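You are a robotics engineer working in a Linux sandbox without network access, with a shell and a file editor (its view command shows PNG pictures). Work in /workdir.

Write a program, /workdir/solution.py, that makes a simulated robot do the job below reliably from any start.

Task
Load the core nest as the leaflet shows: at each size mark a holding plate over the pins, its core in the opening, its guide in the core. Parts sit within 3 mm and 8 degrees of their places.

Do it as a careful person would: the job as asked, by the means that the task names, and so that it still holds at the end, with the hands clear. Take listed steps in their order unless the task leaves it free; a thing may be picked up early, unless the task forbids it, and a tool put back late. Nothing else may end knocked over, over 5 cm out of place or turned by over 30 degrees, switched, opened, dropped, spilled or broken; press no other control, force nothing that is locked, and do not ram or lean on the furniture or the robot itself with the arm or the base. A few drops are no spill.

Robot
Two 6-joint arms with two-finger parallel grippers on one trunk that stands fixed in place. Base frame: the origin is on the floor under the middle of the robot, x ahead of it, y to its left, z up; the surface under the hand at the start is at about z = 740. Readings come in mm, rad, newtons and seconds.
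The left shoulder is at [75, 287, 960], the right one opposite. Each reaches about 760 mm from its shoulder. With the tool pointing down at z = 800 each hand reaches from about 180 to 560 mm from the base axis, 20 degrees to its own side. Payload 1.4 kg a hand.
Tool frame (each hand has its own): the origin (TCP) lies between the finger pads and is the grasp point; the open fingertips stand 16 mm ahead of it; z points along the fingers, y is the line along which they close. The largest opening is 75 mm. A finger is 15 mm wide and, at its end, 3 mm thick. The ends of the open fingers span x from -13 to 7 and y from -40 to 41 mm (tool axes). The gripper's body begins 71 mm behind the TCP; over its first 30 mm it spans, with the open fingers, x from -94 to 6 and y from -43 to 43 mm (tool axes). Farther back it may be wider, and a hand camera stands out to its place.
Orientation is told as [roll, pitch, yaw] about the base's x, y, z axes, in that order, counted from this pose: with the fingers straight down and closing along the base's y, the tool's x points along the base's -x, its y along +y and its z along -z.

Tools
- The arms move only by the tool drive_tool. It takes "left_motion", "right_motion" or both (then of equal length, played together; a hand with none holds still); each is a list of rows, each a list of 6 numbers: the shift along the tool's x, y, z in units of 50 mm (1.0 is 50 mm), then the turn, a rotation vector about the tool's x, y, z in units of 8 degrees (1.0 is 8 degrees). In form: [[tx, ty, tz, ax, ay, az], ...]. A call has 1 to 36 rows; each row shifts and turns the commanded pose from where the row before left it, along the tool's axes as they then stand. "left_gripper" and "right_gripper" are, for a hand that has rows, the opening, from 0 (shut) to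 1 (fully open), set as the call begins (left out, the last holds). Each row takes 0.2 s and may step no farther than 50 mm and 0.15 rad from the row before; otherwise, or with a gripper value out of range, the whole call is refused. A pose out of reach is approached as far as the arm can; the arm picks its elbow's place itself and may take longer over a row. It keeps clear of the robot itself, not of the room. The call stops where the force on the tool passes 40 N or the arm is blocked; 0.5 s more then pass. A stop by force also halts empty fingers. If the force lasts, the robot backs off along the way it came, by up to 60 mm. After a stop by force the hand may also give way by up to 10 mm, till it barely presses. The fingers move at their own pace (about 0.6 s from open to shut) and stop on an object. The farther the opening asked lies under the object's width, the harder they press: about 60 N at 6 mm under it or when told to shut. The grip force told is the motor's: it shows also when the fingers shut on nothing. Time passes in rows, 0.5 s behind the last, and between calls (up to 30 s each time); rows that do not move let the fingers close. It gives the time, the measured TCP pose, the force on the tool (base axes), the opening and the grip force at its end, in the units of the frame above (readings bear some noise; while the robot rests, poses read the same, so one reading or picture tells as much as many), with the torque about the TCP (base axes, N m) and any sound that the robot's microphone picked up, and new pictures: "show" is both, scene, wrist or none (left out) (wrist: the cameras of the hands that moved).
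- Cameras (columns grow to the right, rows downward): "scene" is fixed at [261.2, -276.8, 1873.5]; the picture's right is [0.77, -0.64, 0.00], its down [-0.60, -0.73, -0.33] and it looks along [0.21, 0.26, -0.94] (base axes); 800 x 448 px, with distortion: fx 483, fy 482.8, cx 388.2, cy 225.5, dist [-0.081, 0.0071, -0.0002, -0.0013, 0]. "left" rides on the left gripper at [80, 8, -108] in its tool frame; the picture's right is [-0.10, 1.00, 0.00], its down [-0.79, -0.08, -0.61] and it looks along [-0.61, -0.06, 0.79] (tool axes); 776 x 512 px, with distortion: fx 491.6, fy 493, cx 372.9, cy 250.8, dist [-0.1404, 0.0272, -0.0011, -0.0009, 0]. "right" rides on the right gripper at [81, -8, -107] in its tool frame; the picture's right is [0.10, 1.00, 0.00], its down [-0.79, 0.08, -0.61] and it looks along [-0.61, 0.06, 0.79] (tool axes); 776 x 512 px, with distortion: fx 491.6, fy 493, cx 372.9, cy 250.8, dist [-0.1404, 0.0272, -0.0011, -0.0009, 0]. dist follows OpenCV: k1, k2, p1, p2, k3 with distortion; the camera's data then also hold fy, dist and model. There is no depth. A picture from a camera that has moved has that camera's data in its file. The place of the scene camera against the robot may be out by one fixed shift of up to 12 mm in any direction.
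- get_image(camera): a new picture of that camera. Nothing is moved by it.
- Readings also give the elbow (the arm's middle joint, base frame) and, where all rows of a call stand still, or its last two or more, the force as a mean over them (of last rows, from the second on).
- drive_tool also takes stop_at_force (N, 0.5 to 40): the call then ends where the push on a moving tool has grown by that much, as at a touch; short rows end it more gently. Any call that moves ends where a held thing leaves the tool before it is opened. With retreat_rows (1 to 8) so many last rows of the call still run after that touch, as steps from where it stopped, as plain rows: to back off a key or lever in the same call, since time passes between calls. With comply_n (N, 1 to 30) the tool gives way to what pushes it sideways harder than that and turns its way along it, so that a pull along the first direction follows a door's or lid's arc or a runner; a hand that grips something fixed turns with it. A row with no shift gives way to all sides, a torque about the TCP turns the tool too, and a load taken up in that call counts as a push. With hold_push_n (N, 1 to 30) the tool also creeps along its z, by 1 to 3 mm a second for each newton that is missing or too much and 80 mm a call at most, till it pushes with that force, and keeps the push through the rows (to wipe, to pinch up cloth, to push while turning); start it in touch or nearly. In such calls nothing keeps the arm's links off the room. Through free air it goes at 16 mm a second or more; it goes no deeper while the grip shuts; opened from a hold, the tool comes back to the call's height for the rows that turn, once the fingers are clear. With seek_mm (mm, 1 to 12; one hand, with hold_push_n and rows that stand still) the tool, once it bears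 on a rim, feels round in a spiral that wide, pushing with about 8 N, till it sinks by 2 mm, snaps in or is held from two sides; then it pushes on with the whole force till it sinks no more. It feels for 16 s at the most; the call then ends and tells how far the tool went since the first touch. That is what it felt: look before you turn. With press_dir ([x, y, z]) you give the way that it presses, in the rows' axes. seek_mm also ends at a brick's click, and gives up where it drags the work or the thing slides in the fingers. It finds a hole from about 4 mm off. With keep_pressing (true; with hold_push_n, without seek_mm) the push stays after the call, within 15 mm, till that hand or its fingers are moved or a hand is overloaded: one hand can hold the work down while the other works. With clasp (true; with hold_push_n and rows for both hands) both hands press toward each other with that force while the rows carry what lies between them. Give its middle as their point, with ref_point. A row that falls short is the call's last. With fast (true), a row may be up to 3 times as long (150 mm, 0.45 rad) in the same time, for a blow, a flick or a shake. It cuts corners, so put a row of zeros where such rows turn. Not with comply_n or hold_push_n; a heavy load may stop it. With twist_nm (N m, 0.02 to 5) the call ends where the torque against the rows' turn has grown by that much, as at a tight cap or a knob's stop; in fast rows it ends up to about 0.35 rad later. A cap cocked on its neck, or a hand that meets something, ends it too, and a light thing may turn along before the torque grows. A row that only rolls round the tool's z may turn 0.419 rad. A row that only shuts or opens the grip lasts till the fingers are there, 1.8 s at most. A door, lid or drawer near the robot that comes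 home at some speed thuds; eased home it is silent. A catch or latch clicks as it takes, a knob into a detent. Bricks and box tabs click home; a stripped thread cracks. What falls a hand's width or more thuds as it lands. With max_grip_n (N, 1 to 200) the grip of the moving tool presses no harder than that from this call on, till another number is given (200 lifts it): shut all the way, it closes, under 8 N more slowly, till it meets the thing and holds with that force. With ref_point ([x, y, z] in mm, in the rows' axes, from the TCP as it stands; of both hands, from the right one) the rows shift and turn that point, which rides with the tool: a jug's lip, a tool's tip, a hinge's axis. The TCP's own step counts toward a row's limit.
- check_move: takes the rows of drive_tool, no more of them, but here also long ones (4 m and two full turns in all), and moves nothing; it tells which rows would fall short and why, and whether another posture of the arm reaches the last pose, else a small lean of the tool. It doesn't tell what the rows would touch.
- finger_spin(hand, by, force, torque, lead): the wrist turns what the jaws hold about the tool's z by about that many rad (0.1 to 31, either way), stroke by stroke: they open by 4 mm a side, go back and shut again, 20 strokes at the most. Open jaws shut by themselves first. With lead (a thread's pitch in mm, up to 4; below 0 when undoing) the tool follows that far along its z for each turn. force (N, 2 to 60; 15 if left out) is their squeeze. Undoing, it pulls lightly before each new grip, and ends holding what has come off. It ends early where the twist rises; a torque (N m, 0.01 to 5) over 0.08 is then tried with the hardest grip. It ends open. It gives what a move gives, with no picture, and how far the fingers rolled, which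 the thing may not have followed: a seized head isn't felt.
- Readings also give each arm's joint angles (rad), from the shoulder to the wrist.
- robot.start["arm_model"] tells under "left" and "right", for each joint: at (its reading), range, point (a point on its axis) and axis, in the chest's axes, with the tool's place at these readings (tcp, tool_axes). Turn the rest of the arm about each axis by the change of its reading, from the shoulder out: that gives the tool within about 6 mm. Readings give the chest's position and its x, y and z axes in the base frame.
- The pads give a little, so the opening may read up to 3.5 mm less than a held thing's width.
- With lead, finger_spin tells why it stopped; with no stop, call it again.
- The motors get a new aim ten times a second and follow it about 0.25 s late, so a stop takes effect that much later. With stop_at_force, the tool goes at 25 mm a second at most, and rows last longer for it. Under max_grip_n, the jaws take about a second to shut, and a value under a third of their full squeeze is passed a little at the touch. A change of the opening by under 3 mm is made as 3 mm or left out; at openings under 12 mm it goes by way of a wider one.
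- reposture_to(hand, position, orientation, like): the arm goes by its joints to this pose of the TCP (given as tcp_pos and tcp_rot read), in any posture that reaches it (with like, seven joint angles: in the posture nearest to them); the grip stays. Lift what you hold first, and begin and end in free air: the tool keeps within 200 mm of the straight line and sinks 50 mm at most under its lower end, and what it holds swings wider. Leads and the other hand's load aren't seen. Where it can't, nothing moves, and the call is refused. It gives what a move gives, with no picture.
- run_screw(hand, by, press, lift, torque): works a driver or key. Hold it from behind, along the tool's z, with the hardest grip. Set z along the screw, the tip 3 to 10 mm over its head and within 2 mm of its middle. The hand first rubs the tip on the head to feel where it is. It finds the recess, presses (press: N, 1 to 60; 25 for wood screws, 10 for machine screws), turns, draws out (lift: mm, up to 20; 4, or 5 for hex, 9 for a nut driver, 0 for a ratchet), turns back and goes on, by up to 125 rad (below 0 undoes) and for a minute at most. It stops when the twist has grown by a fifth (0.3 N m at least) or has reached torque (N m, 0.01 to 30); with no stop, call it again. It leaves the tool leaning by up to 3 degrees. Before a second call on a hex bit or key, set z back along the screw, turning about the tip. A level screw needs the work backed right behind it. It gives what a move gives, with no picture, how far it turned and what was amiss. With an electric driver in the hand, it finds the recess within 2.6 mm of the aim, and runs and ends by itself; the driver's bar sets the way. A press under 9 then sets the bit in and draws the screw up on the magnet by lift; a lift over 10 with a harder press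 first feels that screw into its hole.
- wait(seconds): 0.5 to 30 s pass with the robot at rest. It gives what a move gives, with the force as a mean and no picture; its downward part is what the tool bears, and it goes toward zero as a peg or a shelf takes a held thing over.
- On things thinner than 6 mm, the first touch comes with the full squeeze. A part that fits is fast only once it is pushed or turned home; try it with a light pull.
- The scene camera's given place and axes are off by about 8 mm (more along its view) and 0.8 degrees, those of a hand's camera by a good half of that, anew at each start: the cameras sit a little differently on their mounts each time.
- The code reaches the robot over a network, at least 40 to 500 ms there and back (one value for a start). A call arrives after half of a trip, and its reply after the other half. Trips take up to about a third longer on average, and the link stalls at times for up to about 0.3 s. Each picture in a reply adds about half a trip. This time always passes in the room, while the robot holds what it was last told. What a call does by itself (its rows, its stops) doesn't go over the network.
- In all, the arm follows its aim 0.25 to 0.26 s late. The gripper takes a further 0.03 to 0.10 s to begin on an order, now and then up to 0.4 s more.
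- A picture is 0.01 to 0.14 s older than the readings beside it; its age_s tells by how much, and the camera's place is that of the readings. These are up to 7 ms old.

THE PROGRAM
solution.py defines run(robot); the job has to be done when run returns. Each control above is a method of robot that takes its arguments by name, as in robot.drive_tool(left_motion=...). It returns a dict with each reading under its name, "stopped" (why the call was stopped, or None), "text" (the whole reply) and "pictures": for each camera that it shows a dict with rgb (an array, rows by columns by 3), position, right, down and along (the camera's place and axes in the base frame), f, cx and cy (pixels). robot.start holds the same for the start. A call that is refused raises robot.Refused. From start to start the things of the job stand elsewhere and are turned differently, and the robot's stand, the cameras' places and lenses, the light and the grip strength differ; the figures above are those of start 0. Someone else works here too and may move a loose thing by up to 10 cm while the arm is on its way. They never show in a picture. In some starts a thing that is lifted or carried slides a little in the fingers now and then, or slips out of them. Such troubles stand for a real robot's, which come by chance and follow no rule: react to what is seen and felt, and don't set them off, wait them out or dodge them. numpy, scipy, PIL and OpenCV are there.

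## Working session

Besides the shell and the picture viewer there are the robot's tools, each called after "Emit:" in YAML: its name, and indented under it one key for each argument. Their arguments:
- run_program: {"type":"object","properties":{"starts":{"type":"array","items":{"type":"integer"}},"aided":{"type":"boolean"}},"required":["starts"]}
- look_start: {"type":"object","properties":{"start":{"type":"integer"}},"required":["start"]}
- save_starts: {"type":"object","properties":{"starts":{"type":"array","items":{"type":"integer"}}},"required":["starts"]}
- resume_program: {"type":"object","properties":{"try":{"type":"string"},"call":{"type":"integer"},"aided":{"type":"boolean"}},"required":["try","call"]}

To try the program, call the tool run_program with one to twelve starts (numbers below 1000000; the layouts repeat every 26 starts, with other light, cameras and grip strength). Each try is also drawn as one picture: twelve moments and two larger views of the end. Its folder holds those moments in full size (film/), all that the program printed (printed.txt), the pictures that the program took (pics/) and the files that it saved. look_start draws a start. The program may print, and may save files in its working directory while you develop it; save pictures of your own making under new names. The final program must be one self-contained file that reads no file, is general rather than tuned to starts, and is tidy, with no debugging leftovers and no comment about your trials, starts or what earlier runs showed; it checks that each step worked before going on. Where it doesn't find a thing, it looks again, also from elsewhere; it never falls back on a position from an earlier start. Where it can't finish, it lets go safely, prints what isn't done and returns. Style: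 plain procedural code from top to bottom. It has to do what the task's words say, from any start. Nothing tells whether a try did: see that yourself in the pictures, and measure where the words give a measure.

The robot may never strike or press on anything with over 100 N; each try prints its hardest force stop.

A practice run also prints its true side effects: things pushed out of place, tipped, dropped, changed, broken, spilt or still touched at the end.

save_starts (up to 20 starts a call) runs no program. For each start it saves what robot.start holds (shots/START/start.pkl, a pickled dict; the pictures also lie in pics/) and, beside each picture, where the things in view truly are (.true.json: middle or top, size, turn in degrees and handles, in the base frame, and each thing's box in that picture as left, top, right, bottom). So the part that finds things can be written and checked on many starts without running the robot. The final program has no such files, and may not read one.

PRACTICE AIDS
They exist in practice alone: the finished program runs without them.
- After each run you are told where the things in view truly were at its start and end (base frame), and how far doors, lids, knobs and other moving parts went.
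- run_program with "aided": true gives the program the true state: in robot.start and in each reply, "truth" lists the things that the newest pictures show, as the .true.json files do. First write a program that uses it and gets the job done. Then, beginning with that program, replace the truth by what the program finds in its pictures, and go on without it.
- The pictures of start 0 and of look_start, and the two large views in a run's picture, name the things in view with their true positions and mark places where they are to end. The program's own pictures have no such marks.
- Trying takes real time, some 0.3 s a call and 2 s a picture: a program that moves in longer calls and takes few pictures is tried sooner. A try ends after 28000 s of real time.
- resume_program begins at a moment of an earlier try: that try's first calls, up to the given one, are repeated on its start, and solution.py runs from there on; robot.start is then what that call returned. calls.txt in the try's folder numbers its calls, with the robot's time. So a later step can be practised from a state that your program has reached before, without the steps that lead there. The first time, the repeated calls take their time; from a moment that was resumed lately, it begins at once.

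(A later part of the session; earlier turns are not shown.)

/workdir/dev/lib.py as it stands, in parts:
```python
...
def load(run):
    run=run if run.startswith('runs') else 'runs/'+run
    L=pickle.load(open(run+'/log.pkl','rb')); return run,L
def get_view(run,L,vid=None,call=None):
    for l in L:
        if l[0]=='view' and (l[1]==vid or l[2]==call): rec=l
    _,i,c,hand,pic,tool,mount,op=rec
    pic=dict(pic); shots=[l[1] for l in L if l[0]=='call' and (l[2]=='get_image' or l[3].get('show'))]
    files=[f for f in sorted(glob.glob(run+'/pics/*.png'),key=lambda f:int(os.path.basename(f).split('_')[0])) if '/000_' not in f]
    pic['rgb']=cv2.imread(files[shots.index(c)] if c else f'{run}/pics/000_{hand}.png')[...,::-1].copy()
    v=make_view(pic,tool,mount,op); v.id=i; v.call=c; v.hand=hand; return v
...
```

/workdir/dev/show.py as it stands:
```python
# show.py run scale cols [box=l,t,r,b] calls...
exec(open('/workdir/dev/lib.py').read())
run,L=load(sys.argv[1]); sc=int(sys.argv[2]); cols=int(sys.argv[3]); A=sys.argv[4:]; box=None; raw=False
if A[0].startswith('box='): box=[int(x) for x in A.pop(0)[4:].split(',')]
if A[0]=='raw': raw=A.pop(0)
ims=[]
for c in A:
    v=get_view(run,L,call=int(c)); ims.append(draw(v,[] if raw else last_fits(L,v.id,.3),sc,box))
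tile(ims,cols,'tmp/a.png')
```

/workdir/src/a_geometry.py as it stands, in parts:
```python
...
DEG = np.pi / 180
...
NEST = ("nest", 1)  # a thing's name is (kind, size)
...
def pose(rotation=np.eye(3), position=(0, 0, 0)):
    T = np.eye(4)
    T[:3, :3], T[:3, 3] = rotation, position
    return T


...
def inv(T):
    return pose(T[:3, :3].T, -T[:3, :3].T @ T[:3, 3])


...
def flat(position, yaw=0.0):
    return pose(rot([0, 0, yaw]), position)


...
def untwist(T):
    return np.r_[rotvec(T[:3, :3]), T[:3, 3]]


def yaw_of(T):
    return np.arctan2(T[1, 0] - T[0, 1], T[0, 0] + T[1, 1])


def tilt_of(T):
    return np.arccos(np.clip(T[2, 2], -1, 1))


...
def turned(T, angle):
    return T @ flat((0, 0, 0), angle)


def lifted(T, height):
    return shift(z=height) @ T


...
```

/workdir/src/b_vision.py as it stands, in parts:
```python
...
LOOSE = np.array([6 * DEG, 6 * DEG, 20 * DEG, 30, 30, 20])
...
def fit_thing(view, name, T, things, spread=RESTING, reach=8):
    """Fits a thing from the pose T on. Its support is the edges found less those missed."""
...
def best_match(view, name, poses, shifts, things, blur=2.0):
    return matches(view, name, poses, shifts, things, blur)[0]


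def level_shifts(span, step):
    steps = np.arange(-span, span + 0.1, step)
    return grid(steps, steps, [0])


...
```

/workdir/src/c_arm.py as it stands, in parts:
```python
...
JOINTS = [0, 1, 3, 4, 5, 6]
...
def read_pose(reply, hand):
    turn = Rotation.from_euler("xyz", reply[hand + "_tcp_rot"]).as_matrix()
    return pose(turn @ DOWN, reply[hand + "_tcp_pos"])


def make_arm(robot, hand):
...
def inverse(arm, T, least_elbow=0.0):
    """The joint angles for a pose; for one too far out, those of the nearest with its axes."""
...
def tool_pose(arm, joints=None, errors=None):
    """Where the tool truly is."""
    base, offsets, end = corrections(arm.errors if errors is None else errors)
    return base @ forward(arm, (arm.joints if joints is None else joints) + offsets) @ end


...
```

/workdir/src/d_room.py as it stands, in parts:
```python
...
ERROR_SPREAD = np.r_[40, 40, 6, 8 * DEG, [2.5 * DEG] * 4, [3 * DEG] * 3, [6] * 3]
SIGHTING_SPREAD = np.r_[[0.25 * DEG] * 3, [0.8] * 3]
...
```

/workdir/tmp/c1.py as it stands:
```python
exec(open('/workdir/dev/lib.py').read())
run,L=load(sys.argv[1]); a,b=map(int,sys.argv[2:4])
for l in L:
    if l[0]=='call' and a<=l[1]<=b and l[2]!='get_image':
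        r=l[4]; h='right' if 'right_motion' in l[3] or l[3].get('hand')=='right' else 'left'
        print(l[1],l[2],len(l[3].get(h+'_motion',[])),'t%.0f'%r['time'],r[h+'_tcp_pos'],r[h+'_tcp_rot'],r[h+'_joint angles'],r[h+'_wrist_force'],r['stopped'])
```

View /workdir/tmp/a.png

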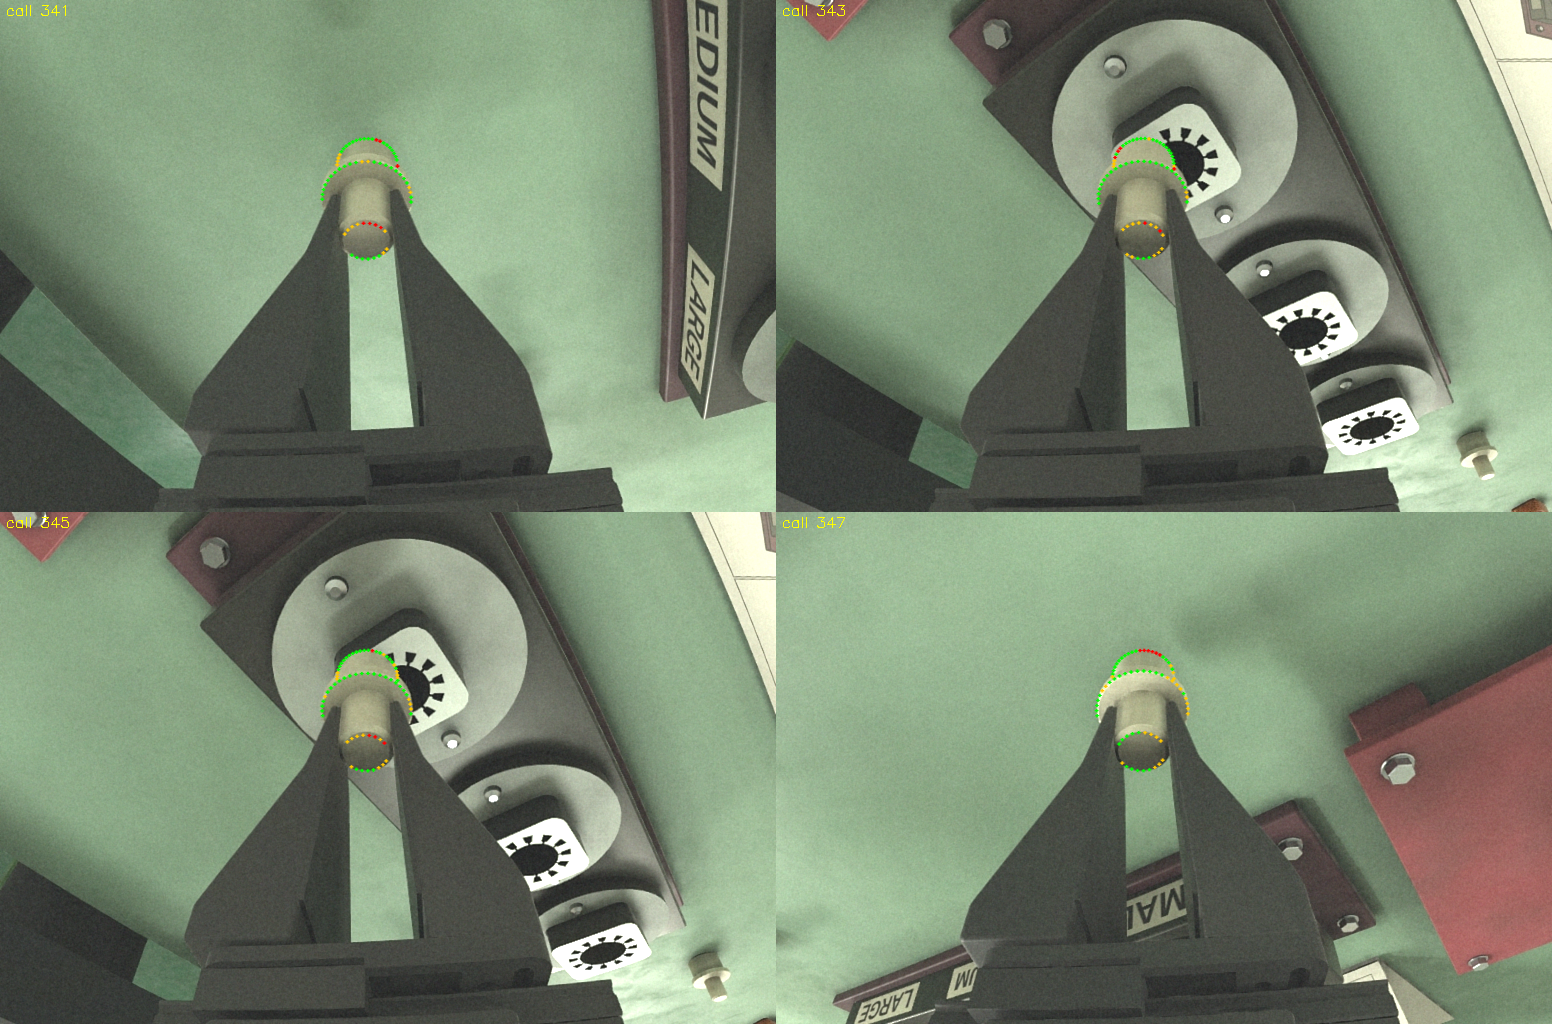

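```bash
cd /workdir; python3 - <<'E'
exec(open('/workdir/dev/lib.py').read())
run,L=load('023_start69')
V=[l for l in L if l[0]=='view' and 6<l[2]<40]
for v in V:
    F=[l for l in L if l[0]=='fit' and l[1]==v[1]]
    print(v[2],v[3],[('%.2f/%d'%f[-2:],f[7][:3,3].round(1).tolist(),round(yaw_of(f[7])/DEG,1),round(tilt_of(f[7])/DEG,1)) for f in F])
E
grep -h calibrated runs/023_*/notes.txt runs/021_*/notes.txt runs/019_*/notes.txt | cut -c1-150 | awk '{print}' | sed 's/.*calibrated//' | sort -k6 | cut -c1-130
```

```text
8 left [('0.98/269', [495.0, -6.7, 765.1], np.float64(-89.2), np.float64(5.2)), ('0.98/269', [495.0, -6.7, 765.1], np.float64(-89.2), np.float64(5.2))]
12 left [('0.98/272', [494.0, -9.6, 764.9], np.float64(-89.1), np.float64(5.2)), ('0.98/272', [494.0, -9.6, 764.9], np.float64(-89.1), np.float64(5.2))]
14 left [('0.96/236', [493.7, -15.8, 783.6], np.float64(-89.3), np.float64(2.4)), ('0.96/236', [493.7, -15.8, 783.6], np.float64(-89.3), np.float64(2.4))]
16 left [('0.98/260', [497.2, -8.0, 783.5], np.float64(-89.1), np.float64(0.1)), ('0.98/260', [497.2, -8.0, 783.5], np.float64(-89.1), np.float64(0.1))]
18 left [('0.96/166', [495.0, -6.2, 783.8], np.float64(-89.1), np.float64(0.2)), ('0.96/166', [495.0, -6.2, 783.8], np.float64(-89.1), np.float64(0.2))]
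20 left [('0.36/168', [481.9, 0.4, 772.4], np.float64(-92.3), np.float64(3.4)), ('0.36/168', [481.9, 0.4, 772.4], np.float64(-92.3), np.float64(3.4))]
22 left [('0.97/238', [499.5, -7.5, 784.7], np.float64(-88.9), np.float64(0.2)), ('0.97/238', [499.5, -7.5, 784.7], np.float64(-88.9), np.float64(0.2))]
24 left [('0.08/264', [523.8, -33.9, 779.7], np.float64(-97.8), np.float64(9.7)), ('0.08/264', [524.8, -33.9, 780.0], np.float64(-96.2), np.float64(10.8))]
26 left [('0.83/150', [485.3, -0.4, 766.3], np.float64(-89.2), np.float64(3.2)), ('0.83/150', [485.3, -0.4, 766.3], np.float64(-89.2), np.float64(3.2))]
29 right [('1.00/247', [502.2, -11.3, 782.3], np.float64(-90.3), np.float64(3.1)), ('1.00/247', [502.2, -11.3, 782.3], np.float64(-90.3), np.float64(3.1))]
31 right [('0.92/246', [501.0, -7.9, 784.3], np.float64(-89.3), np.float64(1.5)), ('0.92/246', [501.0, -7.9, 784.3], np.float64(-89.3), np.float64(1.5))]
33 right [('0.94/159', [494.1, -5.2, 780.6], np.float64(-89.1), np.float64(0.1)), ('0.94/159', [494.1, -5.2, 780.6], np.float64(-89.1), np.float64(0.1))]
35 right [('0.94/283', [495.3, -6.4, 783.0], np.float64(-89.2), np.float64(0.3)), ('0.94/283', [495.3, -6.4, 783.0], np.float64(-89.2), np.float64(0.3))]
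37 right [('0.92/282', [495.3, -7.2, 781.7], np.float64(-89.2), np.float64(0.1)), ('0.92/282', [495.3, -7.2, 781.7], np.float64(-89.2), np.float64(0.1))]
39 right [('0.89/186', [493.8, -8.1, 781.7], np.float64(-89.2), np.float64(0.1)), ('0.89/186', [493.8, -8.1, 781.7], np.float64(-89.2), np.float64(0.1))]
 left 6 rms [0.8 1.  0.7] errors [ 8.6 -6.4  3.6] [ 0.5  0.4  0.4  0.6 -0.3  0.2 -0.1  0.5] [ 0.  -0.9 -0.3] nest [506.7 -82.6]
 left 6 rms [0.3 1.  1.2] errors [-27.   18.9  -2. ] [-1.1  0.2 -1.2 -3.7  1.5 -0.5  0.3  1.5] [ 0.   2.7 -3.8] nest [501.7 -12.2]
 right 6 rms [0.2 0.4 0.3] errors [ 5.3 -5.1  2.1] [ 1.2  0.2  0.6  0.1 -0.   0.1  0.3  1.1] [-1.   0.4 -2.8] nest [506.2 -18.6]
 right 6 rms [0.5 0.7 0.3] errors [-4.5  7.9  0.7] [-1.9  0.1 -0.1  0.9  3.4 -0.4  0.   2.6] [-0.8  2.3 -2. ] nest [500.2 -41.8]
 right 6 rms [0.1 0.5 0.4] errors [ 4.4 18.6  2.1] [-0.2  0.2  0.6  1.3  1.5  0.3 -0.7 -0.8] [-0.8 -0.4 -2.5] nest [501.7 -12.2]
 right 6 rms [0.5 0.9 0.4] errors [-1.5 42.1  0.2] [-3.4  0.1  0.4  0.2  1.9  0.5 -0.3 -4.1] [-0.8 -2.4 -3.5] nest [498.7 -18.9]
 right 6 rms [0.3 0.5 0.4] errors [-14.5  19.3   2.3] [-4.   0.5 -0.5 -2.8  0.  -0.1  0.1 -4.2] [ 0.4 -2.5 -3.6] nest [499.3 -42.3
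 right 6 rms [0.4 0.6 0.4] errors [-17.8 -24.9   2.9] [ 0.4  0.7 -1.  -3.5 -0.2  0.4 -0.7 -0.3] [-0.5  0.2 -2.2] nest [504.3 -41.4
 right 6 rms [0.3 0.3 0.4] errors [-4.5  1.3  2.3] [ 0.3  0.1  0.2  0.4  2.1  0.1 -0.5 -3.5] [ 0.3 -1.8 -1. ] nest [499.7 -28.6]
 right 6 rms [0.5 0.5 0.4] errors [19.8 -4.  -0.7] [-0.4 -0.2  0.5  3.5  0.   0.   0.2 -1.9] [ 0.5 -1.7 -1.2] nest [506.7 -82.6]
 right 6 rms [0.3 0.6 0.4] errors [21.6  5.8  1. ] [-0.6 -0.1  0.4  1.8 -2.5  0.4 -0.1 -0.3] [ 1.3 -0.9 -1.4] nest [ 512.2 -117.5]
 right 6 rms [0.6 1.2 0.5] errors [  4.3 -40.7   2.5] [ 2.9  0.5 -0.1 -0.9 -1.3 -0.3 -0.3 -1.9] [ 0.4 -0.5 -2.9] nest [508.1 -34.1
 right 6 rms [0.3 0.4 0.5] errors [  7.9 -23.   -3.6] [ 2.  -0.   0.2  3.3  1.3  0.5 -0.2 -1.1] [-1.  -0.3 -3.3] nest [499.3 -33.4
 right 6 rms [0.6 1.1 0.5] errors [ 20.4 -15.    2.9] [ 3.6  0.2  0.8  2.4 -0.8  0.7  0.1  3.6] [-0.6  1.8 -1.2] nest [510.1  -1.5
 right 6 rms [0.2 0.3 0.5] errors [-1.4 -2.8  3. ] [-1.4  0.1  0.5 -0.8  0.9  0.2  0.4  1.2] [-0.4  1.4 -1.9] nest [503.9 -40.3]
 right 6 rms [0.5 0.7 0.5] errors [-10.9   5.6   1.2] [-1.5  0.1 -0.  -2.   0.3  0.1  0.6 -1.7] [-1.3 -1.6 -1.6] nest [502.8  17.9
 right 6 rms [0.5 0.5 0.5] errors [-17.9  23.2   2.5] [-4.3  0.6 -0.8 -2.5  0.2 -0.3 -0.3 -4.6] [-0.4 -3.4 -1.9] nest [497.6 -41.4
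 right 6 rms [0.6 0.8 0.5] errors [-6.9 26.9  3.8] [-1.6  0.1  0.8 -1.1  0.8 -0.3 -0.1 -0.8] [ 0.3 -1.2 -3.5] nest [544.6 -65.9]
 right 6 rms [0.6 0.8 0.5] errors [12.  28.2  0.2] [-4.4  0.8 -0.4  0.5 -2.4  0.2  0.6 -4.3] [-1.6 -4.  -2.2] nest [515.5  74.9]
 left 6 rms [0.4 0.6 0.5] errors [13.3 14.2 -0.1] [-2.9 -0.1  0.8  2.   0.1 -0.2  0.1 -2.7] [ 0.7 -1.6 -3.4] nest [511.3 163.5]
 left 6 rms [0.3 0.4 0.5] errors [14.4 44.7  1. ] [-2.9 -0.5  1.2 -0.7  0.1  0.3  0.2 -3. ] [-0.6 -2.3 -2.8] nest [565.5  37.1]
 right 6 rms [0.4 0.2 0.5] errors [16.5 -3.7  1.5] [-0.5  0.   0.7  3.1  0.1 -0.1 -0.3 -2.1] [ 0.1 -2.  -0.7] nest [503.7 -83.6]
 left 6 rms [0.4 0.2 0.6] errors [ 10.2 -26.3   1.6] [ 0.5 -0.1  0.9  2.1  1.6 -0.3 -0.3  1.2] [ 1.2  0.4 -1.1] nest [503.6 -41.5]
 left 6 rms [0.3 0.3 0.6] errors [ 12.4 -39.8   0.6] [ 3.2 -0.1  0.5  2.   0.5 -0.3 -0.6  3.7] [ 0.4  2.2 -1.4] nest [508.1 -34.1]
 right 6 rms [0.3 0.6 0.6] errors [ 7.6 13.3  1. ] [-1.4  0.   0.6  0.3 -0.7  0.  -0.1 -1.5] [-0.7 -1.5 -3.6] nest [ 503.7 -122.7]
 right 6 rms [0.5 0.7 0.6] errors [-1.  16.4  2.4] [-0.4  0.1  0.3  0.6  1.5  0.5 -0.2 -1.1] [ 0.6 -0.6 -0.9] nest [500.4 -15.5]
 right 6 rms [0.8 0.6 0.6] errors [-1.5 18.6  0.4] [-3.7  0.1  0.5 -0.1  0.1 -0.   0.1 -2.8] [-1.5 -1.3 -0.9] nest [511.3 163.5]
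 right 6 rms [0.4 0.7 0.6] errors [-1.7 10.9  2.4] [-4.   0.3 -0.  -2.2 -2.1  0.1  0.2 -2.5] [ 0.1 -1.4 -1.9] nest [505.6 -41.9]
 right 6 rms [0.6 0.4 0.6] errors [-17.9 -23.7   4.5] [ 0.2  0.8 -0.8 -3.7 -0.3  0.4 -0.5 -0.2] [ 0.1  0.3 -0.7] nest [503.6 -41.5
 right 6 rms [0.4 0.4 0.6] errors [-2.6 11.8  2. ] [ 1.1  0.2  0.1  1.9  1.5  0.2  0.1 -0.7] [ 0.7 -0.3 -1. ] nest [495.   -6.7]
 right 6 rms [0.4 0.4 0.6] errors [-4.9 13.   4.8] [-4.1  0.4  0.2 -2.5 -1.9 -0.5 -0.4 -2.7] [-0.1 -1.5 -0.6] nest [503.5 -41. ]
 right 6 rms [0.5 0.2 0.6] errors [-9.4 -0.4  0.7] [-1.9 -0.   0.2 -0.7 -0.3  0.6  0.3  1.8] [-0.3  1.6 -2.7] nest [493.2 -88.6]
 right 6 rms [0.2 0.5 0.6] errors [21.2  9.5 -1.5] [-1.4  0.   0.1  2.  -2.6  0.2 -0.4 -1. ] [ 0.1 -0.5 -3.3] nest [ 510.7 -120. ]
 right 6 rms [0.8 0.7 0.6] errors [33.4 46.4  2.3] [-4.2  0.2  0.8  3.8 -1.4 -0.2  0.1 -4. ] [ 0.5 -2.6 -1.3] nest [565.5  37.1]
 right 6 rms [0.1 0.3 0.7] errors [  0.7 -33.7   4.1] [ 2.8  0.5  0.5  0.9  0.   0.1 -0.4  2.9] [-0.1  3.  -0.7] nest [497.8 -29.5
 left 6 rms [0.4 0.2 0.7] errors [-4.2  8.4  1.6] [-2.5  0.1  0.5  0.1  1.7 -0.9 -0.5 -1.8] [-0.5 -2.6 -1.6] nest [496.  -86.8]
 right 6 rms [0.3 0.4 0.7] errors [-9.5 -3.9 -0.5] [-1.6 -0.2  0.6 -0.9 -0.3 -0.2 -0.3  1.9] [-0.9  0.8 -4.8] nest [493.5 -90.4]
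 left 6 rms [0.5 0.8 0.7] errors [3.9 1.7 1.1] [-0.2  0.5  0.3  1.1  1.8 -0.4 -0.1 -0.5] [-0.3  2.  -4. ] nest [ 503.7 -122.7]
 left 6 rms [0.3 0.2 0.7] errors [6.2 5.3 0.2] [-0.5  0.2  0.6  1.3  1.8 -0.2 -0.7 -0.9] [-2.2 -1.  -2.9] nest [ 504.1 -123.4]
 left 6 rms [0.7 0.2 0.7] errors [9.7 0.1 2.7] [-1.7 -0.   0.7  1.4  0.5 -0.6  0.1 -1.2] [ 0.7 -1.5 -1.2] nest [503.9 -40.3]
 left 6 rms [0.9 0.6 0.8] errors [  8.1 -18.    2. ] [ 5.2  0.5  0.  -0.6 -1.2 -0.2 -0.4  4. ] [ 0.7  2.7 -2.9] nest [510.1  -1.5]
 left 6 rms [0.3 0.5 0.8] errors [  9.4 -25.4   1.9] [ 0.7  0.2  0.5  2.2  1.6 -0.2 -0.1  1.3] [-0.2  0.1 -0.8] nest [504.3 -41.4]
 left 6 rms [0.3 0.5 0.8] errors [ -6.7 -26.4   1.7] [ 1.4  0.   0.4  0.1  2.5 -0.3 -0.4  2.3] [-0.1  0.9 -0.8] nest [499.3 -33.4]
 left 6 rms [0.5 0.6 0.8] errors [ -8.8 -38.9   3. ] [ 3.1  0.2  0.7 -0.8  2.3 -0.7 -0.5  4. ] [-0.3  3.  -2.5] nest [497.8 -29.5]
 right 6 rms [0.8 0.8 0.8] errors [ 17.1 -23.1   2.8] [ 2.2 -0.1  0.7  2.6 -0.9 -0.  -0.6  3.1] [0.9 2.8 0.8] nest [506.1 -21. ]
 left 6 rms [0.4 0.5 0.8] errors [ 5.5 -5.3  4. ] [ 0.2  0.3  0.7  0.3 -0.3 -0.  -0.6  0.4] [-0.6 -0.4 -0.8] nest [503.7 -83.6]
 right 6 rms [0.3 0.5 0.8] errors [ 7.7  9.3 -0.1] [-1.  -0.1  0.6  0.4 -0.7  0.2 -0.6 -1. ] [-0.5 -0.9 -4.4] nest [ 504.1 -123.4]
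 left 6 rms [0.4 0.6 0.8] errors [-7.3 36.8  0.9] [-3.6  0.5 -0.5 -0.4  1.9 -0.5 -0.3 -0.2] [-0.6 -1.5 -2. ] nest [498.7 -18.9]
 left 6 rms [0.6 0.5 0.8] errors [-8.1 -5.   3.2] [-1.8  0.1  0.9  0.1  3.7  0.3 -0.3 -1. ] [-0.1 -1.5 -2.8] nest [493.2 -88.6]
 left 6 rms [0.5 0.7 0.8] errors [-8.6 -1.6  3.4] [-0.4  0.5 -0.3 -0.6  1.9 -0.   0.2  0.1] [ 0.5 -1.1 -1.1] nest [499.7 -28.6]
 left 6 rms [0.8 1.1 0.8] errors [-9.2 -4.5  3.6] [-2.   0.   0.8  0.1  3.6 -0.4  0.1 -0.8] [-0.  -1.8 -0.4] nest [493.5 -90.4]
 right 6 rms [0.3 0.4 0.8] errors [11.6 -0.1  3.1] [1.6 0.3 1.1 1.2 0.4 0.1 0.1 1.3] [-0.4  0.4 -1.9] nest [507.1 -10.1]
 left 6 rms [0.5 0.5 0.8] errors [13.3 12.7  1.8] [-3.   0.2  0.6  1.8  0.  -0.4 -0.2 -2.8] [-0.1 -3.2 -1.1] nest [505.6 -41.9]
 left 6 rms [0.4 0.2 0.8] errors [21.2 11.3  1.3] [-0.   0.6  1.   2.2 -0.2  0.3 -0.4 -0.1] [-2.  -0.1 -4. ] nest [ 510.7 -120. ]
 right 6 rms [0.5 0.5 0.9] errors [ 5.4 19.4  1.1] [-1.5  0.4 -0.   1.9  1.9  0.1 -0.1  0.6] [-0.1  0.4 -1.6] nest [502.5 -22.2]
 left 6 rms [0.5 0.5 0.9] errors [ 9.5 15.3  4. ] [-3.8  0.1  1.   1.  -0.4 -0.2  0.3  4.2] [ 2.2  3.1 -1. ] nest [499.3 -42.3]
 left 6 rms [0.7 0.7 0.9] errors [-11.5   7.    1.6] [ 0.   0.7 -1.  -3.1 -2.5  0.2  0.1 -3.8] [ 0.5 -3.4 -2.5] nest [502.8  17.9]
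 left 6 rms [0.7 0.7 0.9] errors [-12.9   8.1   1.2] [-0.2  0.6 -0.9 -3.1 -2.5 -0.6 -0.3 -3.5] [ 0.4 -3.3 -3.2] nest [501.2  17.3]
 right 6 rms [0.6 0.4 0.9] errors [-21.    5.3   3.7] [-2.1  0.6 -0.7 -3.1  0.9 -0.  -0.4  4. ] [-0.   4.1 -1.3] nest [496.  -86.8
 left 6 rms [0.4 0.4 0.9] errors [-9.  -2.8  1.2] [ 2.1  0.3 -0.  -2.9  0.1 -0.2 -0.3  2.3] [-0.7  1.6 -3.8] nest [507.1 -10.1]
 left 6 rms [0.5 0.4 0.9] errors [11.8 17.4  2.4] [-3.4  0.2  0.7  1.5  0.  -0.4 -0.8 -3.3] [ 0.3 -3.1 -2.1] nest [503.5 -41. ]
 left 6 rms [0.4 0.4 0.9] errors [6.8 7.5 1.9] [-2.7  0.2  0.6  1.5  1.2 -0.3 -0.3 -2.3] [-0.4 -2.8 -1.3] nest [500.2 -41.8]
 left 6 rms [0.3 0.5 1. ] errors [ 2.3 -1.9 -0.3] [ 1.2  0.2  0.  -0.1 -0.   0.4  0.2  1.3] [-1.4  0.3 -2.8] nest [506.2 -18.6]
 left 6 rms [0.2 0.4 1. ] errors [ 7.4 15.9  0.1] [-3.7 -0.3  1.   1.2 -0.5 -0.2 -0.8  4.2] [ 0.7  2.6 -1.2] nest [497.6 -41.4]
 left 6 rms [0.3 0.1 1. ] errors [19.9  8.1  3. ] [ 0.8  0.9  0.9  1.8 -0.2 -0.3 -0.8  0. ] [-1.7 -0.3 -2.7] nest [ 512.2 -117.5]
 left 6 rms [0.2 0.3 1.1] errors [  3.  -25.9   0.4] [ 3.7  0.1  0.3 -0.7 -1.1 -0.6 -0.3  3.9] [-0.3  3.1 -2.4] nest [506.1 -21. ]
 right 6 rms [0.5 0.9 1.1] errors [-9.7  9.4  6.4] [-1.5  0.4  0.7 -2.6  0.4 -0.1 -0.3 -1.7] [ 2.  -3.5 -2.5] nest [501.2  17.3]
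 left 6 rms [0.2 0.5 1.2] errors [ 9.9 12.7  3.2] [-0.6  0.3  1.2  2.2  1.5 -0.2 -0.6 -0.2] [ 0.1 -1.3 -1.8] nest [500.4 -15.5]
 left 6 rms [0.6 0.6 1.2] errors [-4.2 11.5  3. ] [-0.5  0.3  0.4 -1.8 -0.3  0.1 -0.1 -0.6] [ 0.3  0.1 -2.1] nest [502.5 -22.2]
 left 6 rms [0.5 0.2 1.2] errors [14.  22.   2.5] [-2.   0.4  0.3  0.5 -0.6  0.  -0.5 -1.1] [ 0.  -0.7 -3. ] nest [515.5  74.9]
 left 6 rms [0.8 0.5 1.7] errors [-24.1  14.8   0.7] [-0.7  0.3  0.1 -3.7  1.5  0.1 -0.1 -0.3] [-1.   0.1 -4.7] nest [544.6 -65.9]
 left 6 rms [1.3 1.9 5.7] errors [-33.4  -7.1  -6.9] [ 1.5  0.   0.8 -5.4  1.4  0.4 -0.3  2. ] [ -3.8  11.5 -14.9] nest [495.   -6
```

```bash
cd /workdir; python3 dev/show.py 023_start69 1 2 20 24 26 22; python3 tmp/c1.py 023_start69 9 27
```

```text
9 drive_tool 27 t20 [272.9, 444.9, 962.3] [0.005, -0.009, 0.002] [-0.513, 0.08, 0.0, 1.812, 1.239, 1.571, -0.513] [1.4, 0.3, 0.0] None
10 drive_tool 9 t22 [269.5, -456.7, 958.6] [0.003, 0.007, 0.0] [-0.553, 0.11, 0.0, 1.796, 1.244, 1.571, -0.553] [-1.1, 1.3, -1.6] None
11 drive_tool 24 t27 [399.4, 63.4, 942.4] [0.002, -0.192, -0.309] [0.602, 0.555, 0.0, 1.248, 1.155, 1.627, 0.288] [-2.5, 1.4, -0.8] None
13 drive_tool 14 t31 [411.6, 142.7, 897.5] [-0.037, -0.47, -0.899] [0.36, 0.265, 0.0, 1.871, 0.613, 1.306, -0.494] [2.2, -1.0, 0.4] None
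15 drive_tool 13 t35 [368.4, -20.9, 887.2] [0.019, -0.457, -0.323] [0.85, 0.497, 0.0, 1.585, 0.667, 1.812, 0.483] [-1.5, 3.3, -0.8] None
17 drive_tool 15 t38 [482.1, 47.7, 827.4] [-0.064, -0.326, -0.894] [0.51, 0.862, 0.0, 1.199, 0.801, 1.389, -0.368] [-2.8, 1.9, 0.1] None
19 drive_tool 14 t42 [471.5, -56.6, 811.0] [0.019, -0.274, -0.314] [0.721, 1.299, 0.0, 0.417, 1.18, 1.696, 0.394] [5.3, -4.7, -0.6] None
21 drive_tool 15 t46 [446.4, -21.5, 935.9] [-0.07, -0.213, 0.325] [0.668, 1.031, 0.0, 0.438, 1.496, 1.71, 0.972] [2.3, -2.4, 1.2] None
23 drive_tool 11 t49 [380.9, -6.9, 897.9] [0.047, -0.494, 0.286] [0.853, 0.607, 0.0, 1.36, 1.002, 2.037, 1.11] [-2.4, 2.5, -2.6] None
25 drive_tool 24 t55 [487.0, 42.0, 826.9] [-0.063, -0.103, -0.901] [0.543, 1.258, 0.0, 0.436, 1.372, 1.477, -0.358] [4.9, -2.5, 0.6] None
27 drive_tool 23 t60 [293.1, 419.4, 954.1] [-0.051, 0.075, 0.003] [-0.417, 0.199, 0.0, 1.724, 1.307, 1.553, -0.412] [-0.5, -1.2, -1.5] None
```

View /workdir/tmp/a.png

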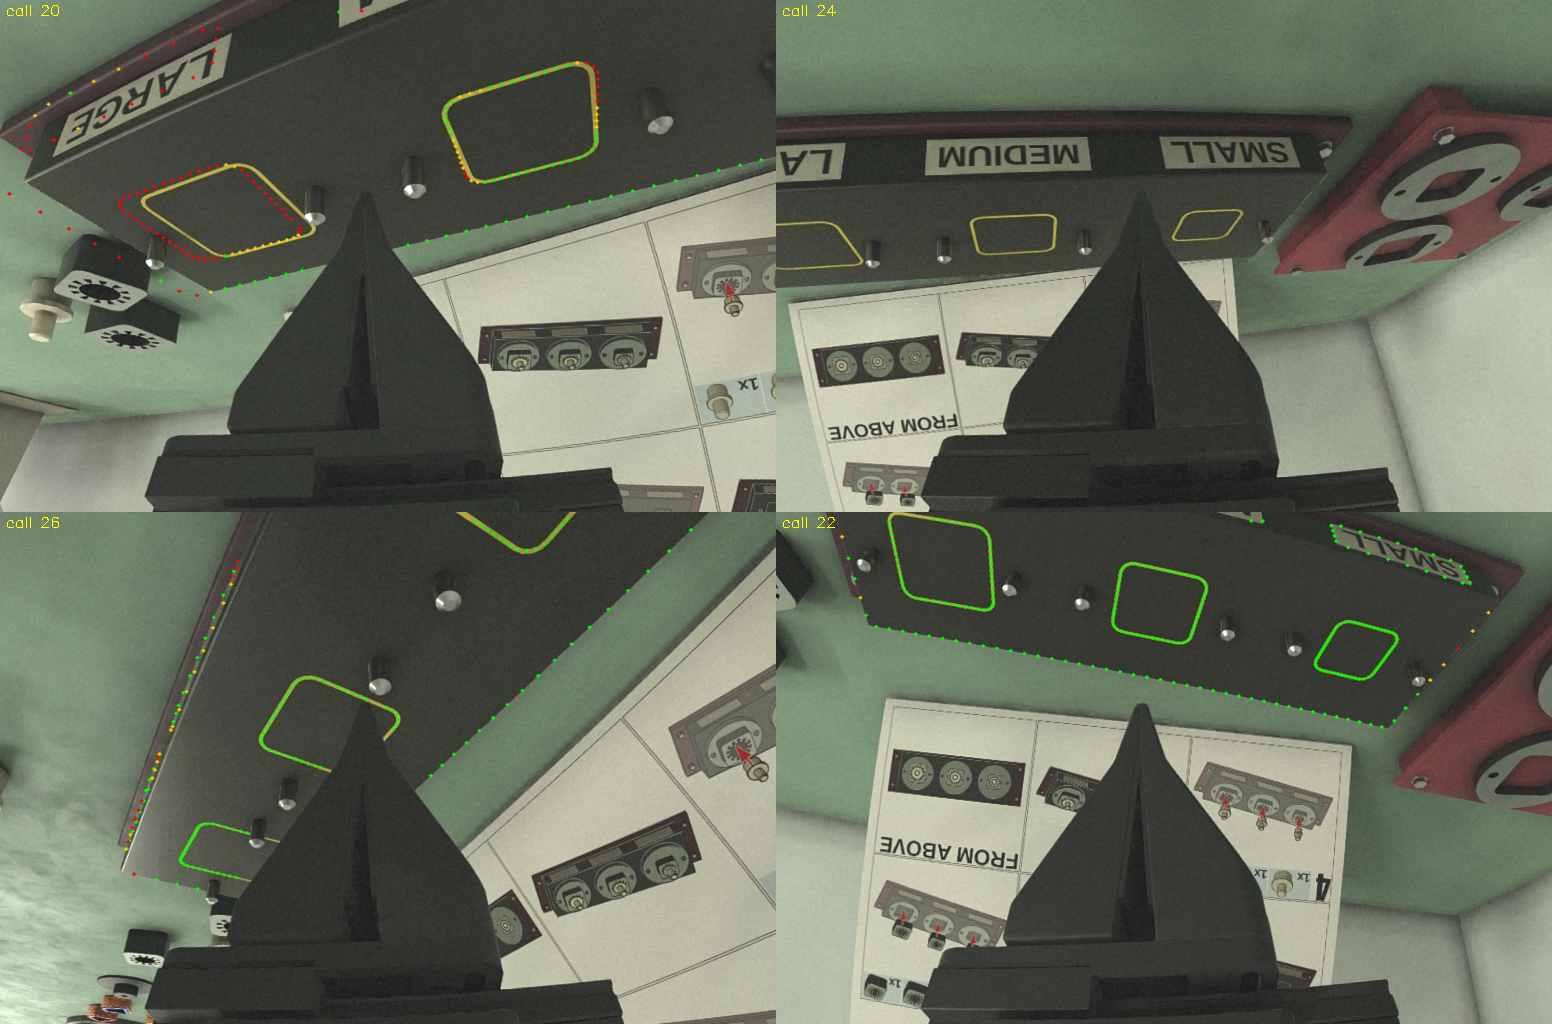

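```bash
cd /workdir; cat > tmp/cal1.py <<'E'
exec(open('/workdir/dev/lib.py').read())
run,L=load('023_start69')
st=pickle.load(open('shots/17/start.pkl','rb'))
arm=make_arm(SimpleNamespace(start=st),'left')
calls={l[1]:l for l in L if l[0]=='call'}
N=flat((495,-6.7,782),-89.2*DEG); job=SimpleNamespace(things={NEST:N})
S=[]
for c in (8,12,14,16,18,20,22,24,26):
    v=get_view(run,L,call=c); r=calls[c][4]; q=inverse(arm,read_pose(r,'left')); qr=np.array(r['left_joint angles'])[JOINTS]
    best=None
    for dz in (0,-15,15):
      for span in (25,75):
        T=best_match(v,NEST,[turned(lifted(N,dz),y) for y in np.arange(-9,10,3)*DEG],level_shifts(span,5),{},4.0)
        f=fit_thing(v,NEST,T,{},LOOSE,reach=18); f=fit_thing(v,NEST,f.pose,{},LOOSE,reach=12); f=fit_thing(v,NEST,f.pose,{},LOOSE,reach=5)
        if best is None or f.quality>best.quality: best=f
    print(c,'%.2f/%d'%(best.quality,best.count),best.pose[:3,3],untwist(inv(N)@best.pose)[:3]/DEG,'dq',(q-qr)/DEG,v.picture.get('age_s'))
    S.append((c,q,inv(v.tool)@best.pose,best.quality))
pickle.dump(S,open('tmp/cal69.pkl','wb'))
def fit(idx):
    a=make_arm(SimpleNamespace(start=st),'left')
    def mis(e):
        g=[untwist(inv(N)@tool_pose(a,S[i][1],e)@S[i][2]) for i in idx]; return np.r_[(g/SIGHTING_SPREAD).ravel(),e/ERROR_SPREAD]
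    e=least_squares(mis,np.zeros(14),x_scale=ERROR_SPREAD,loss='soft_l1').x
    print('use',[S[i][0] for i in idx],e[:3],e[3:11]/DEG,e[11:])
    for s in S: g=untwist(inv(N)@tool_pose(a,s[1],e)@s[2]); print('   ',s[0],g[3:],g[:3]/DEG)
ok=[i for i,s in enumerate(S) if s[3]>.55]
fit(ok); fit([1,2,3,4]); fit([i for i in ok if i>=5])
E
python3 tmp/cal1.py
```

```text
Traceback (most recent call last):
  File "/workdir/tmp/cal1.py", line 9, in <module>
    v=get_view(run,L,call=c); r=calls[c][4]; q=inverse(arm,read_pose(r,'left')); qr=np.array(r['left_joint angles'])[JOINTS]
                                                           ~~~~~~~~~^^^^^^^^^^
  File "<string>", line 604, in read_pose
KeyError: 'left_tcp_rot'
```

```bash
cd /workdir; sed -i 's/r=calls\[c\]\[4\]/r=calls[c-1][4]/' tmp/cal1.py; python3 tmp/cal1.py
```

```text
8 0.98/269 [495.   -6.7 765.1] [-4.8  1.9  0. ] dq [-0.   0.1 -0.1  0.1 -0.  -0. ] 0.138
12 0.98/272 [494.   -9.6 764.9] [-5.   1.5  0.1] dq [-0.  -0.  -0.1  0.1  0.  -0. ] 0.125
14 0.96/236 [493.7 -15.8 783.6] [-1.  -2.2 -0.1] dq [-0.1  0.1 -0.  -0.1 -0.2 -0.1] 0.138
16 0.98/260 [497.2  -8.  783.5] [0.1 0.  0.1] dq [-0.  -0.   0.1 -0.1 -0.   0. ] 0.121
18 0.96/166 [495.   -6.2 783.8] [ 0.1 -0.2  0.1] dq [-0.  -0.1  0.1 -0.1  0.1 -0.1] 0.126
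20 0.99/169 [485.9   0.3 768.7] [-2.2  1.9 -0. ] dq [ 0.   0.  -0.1  0.1 -0.   0. ] 0.129
22 0.97/238 [499.5  -7.5 784.7] [-0.  -0.2  0.3] dq [-0.   0.1 -0.2  0.1 -0.   0.1] 0.111
24 0.21/275 [542.5 -41.6 769.7] [-10.7  -2.3   5.5] dq [-0.  -0.  -0.  -0.1  0.  -0.1] 0.138
26 0.83/150 [485.3  -0.4 766.3] [-2.8  1.5  0. ] dq [-0.   0.4 -0.7  0.4 -0.1 -0. ] 0.137
use [8, 12, 14, 16, 18, 20, 22, 26] [-24.   -1.6 -20.9] [ 1.  -2.6  1.2 -3.6  1.2 -0.1 -0.1  1.5] [ -2.9   4.8 -13.8]
    8 [-0.6 -0.5  1. ] [-0.1 -0.  -0.1]
    12 [0.4 0.1 0.2] [ 0.1  0.  -0.1]
    14 [ 1.8 -0.2 -2.5] [ 0.5 -0.2  0. ]
    16 [-1.6  0.   0.1] [0.2 0.  0.1]
    18 [2.  4.3 4.5] [ 0.4 -0.3 -0. ]
    20 [-3.9 -3.2 -6.8] [-2.   1.9 -0.1]
    22 [1.5 4.5 7.1] [-0.1 -0.2  0.2]
    24 [ 35.7  47.3 -12. ] [-10.9  -2.4   5.6]
    26 [-0.6 -0.4 -7.9] [-2.4  1.3  0. ]
use [12, 14, 16, 18] [-33.5  10.4   0.7] [ 0.6  0.3 -0.6 -4.4  1.6  0.2 -0.1  1.1] [-1.1  1.2 -3.2]
    8 [ 0.2 -0.4 -0.3] [-0.2 -0.  -0.1]
    12 [-0.1 -0.  -0.9] [-0.1  0.  -0. ]
    14 [ 0.1  0.2 -0.4] [-0.  -0.1 -0. ]
    16 [ 0.3 -0.1  0.5] [ 0.  -0.   0.1]
    18 [-0.3 -0.1  0.6] [ 0.  -0.1  0. ]
    20 [ -7.2  -9.  -13.3] [-2.2  1.9 -0.1]
    22 [0.9 4.5 2.7] [-0.  -0.2  0.2]
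    24 [ 35.5  50.1 -11.7] [-10.7  -2.5   5.5]
    26 [ -6.   -8.8 -14.5] [-2.8  1.5  0. ]
use [20, 22, 26] [-15.3  22.6 -12.8] [-1.8 -6.8  0.   0.7 -0.2 -2.7 -1.2 -1. ] [ 8.8  2.7 28.9]
    8 [-5.8  1.9  2. ] [ 1.2 -0.5 -0.1]
    12 [-4.4  2.6  1. ] [ 1.8 -0.4 -0.1]
    14 [14.  16.2  0.9] [ 2.5 -2.2 -0. ]
    16 [-1.5 11.6  0.3] [ 1.2 -1.1  0.1]
    18 [11.7 12.  10.1] [ 2.5 -2.   0. ]
    20 [-0.5 -0.2 -0.2] [-0.6  1.2 -0.1]
    22 [ 0.1  0.1 10.5] [ 0.1 -0.1  0.3]
    24 [ 26.5  59.8 -11.5] [-10.5  -3.    5.8]
    26 [ 0.3  0.1 -0.7] [ 0.1 -0.1 -0.1]
```

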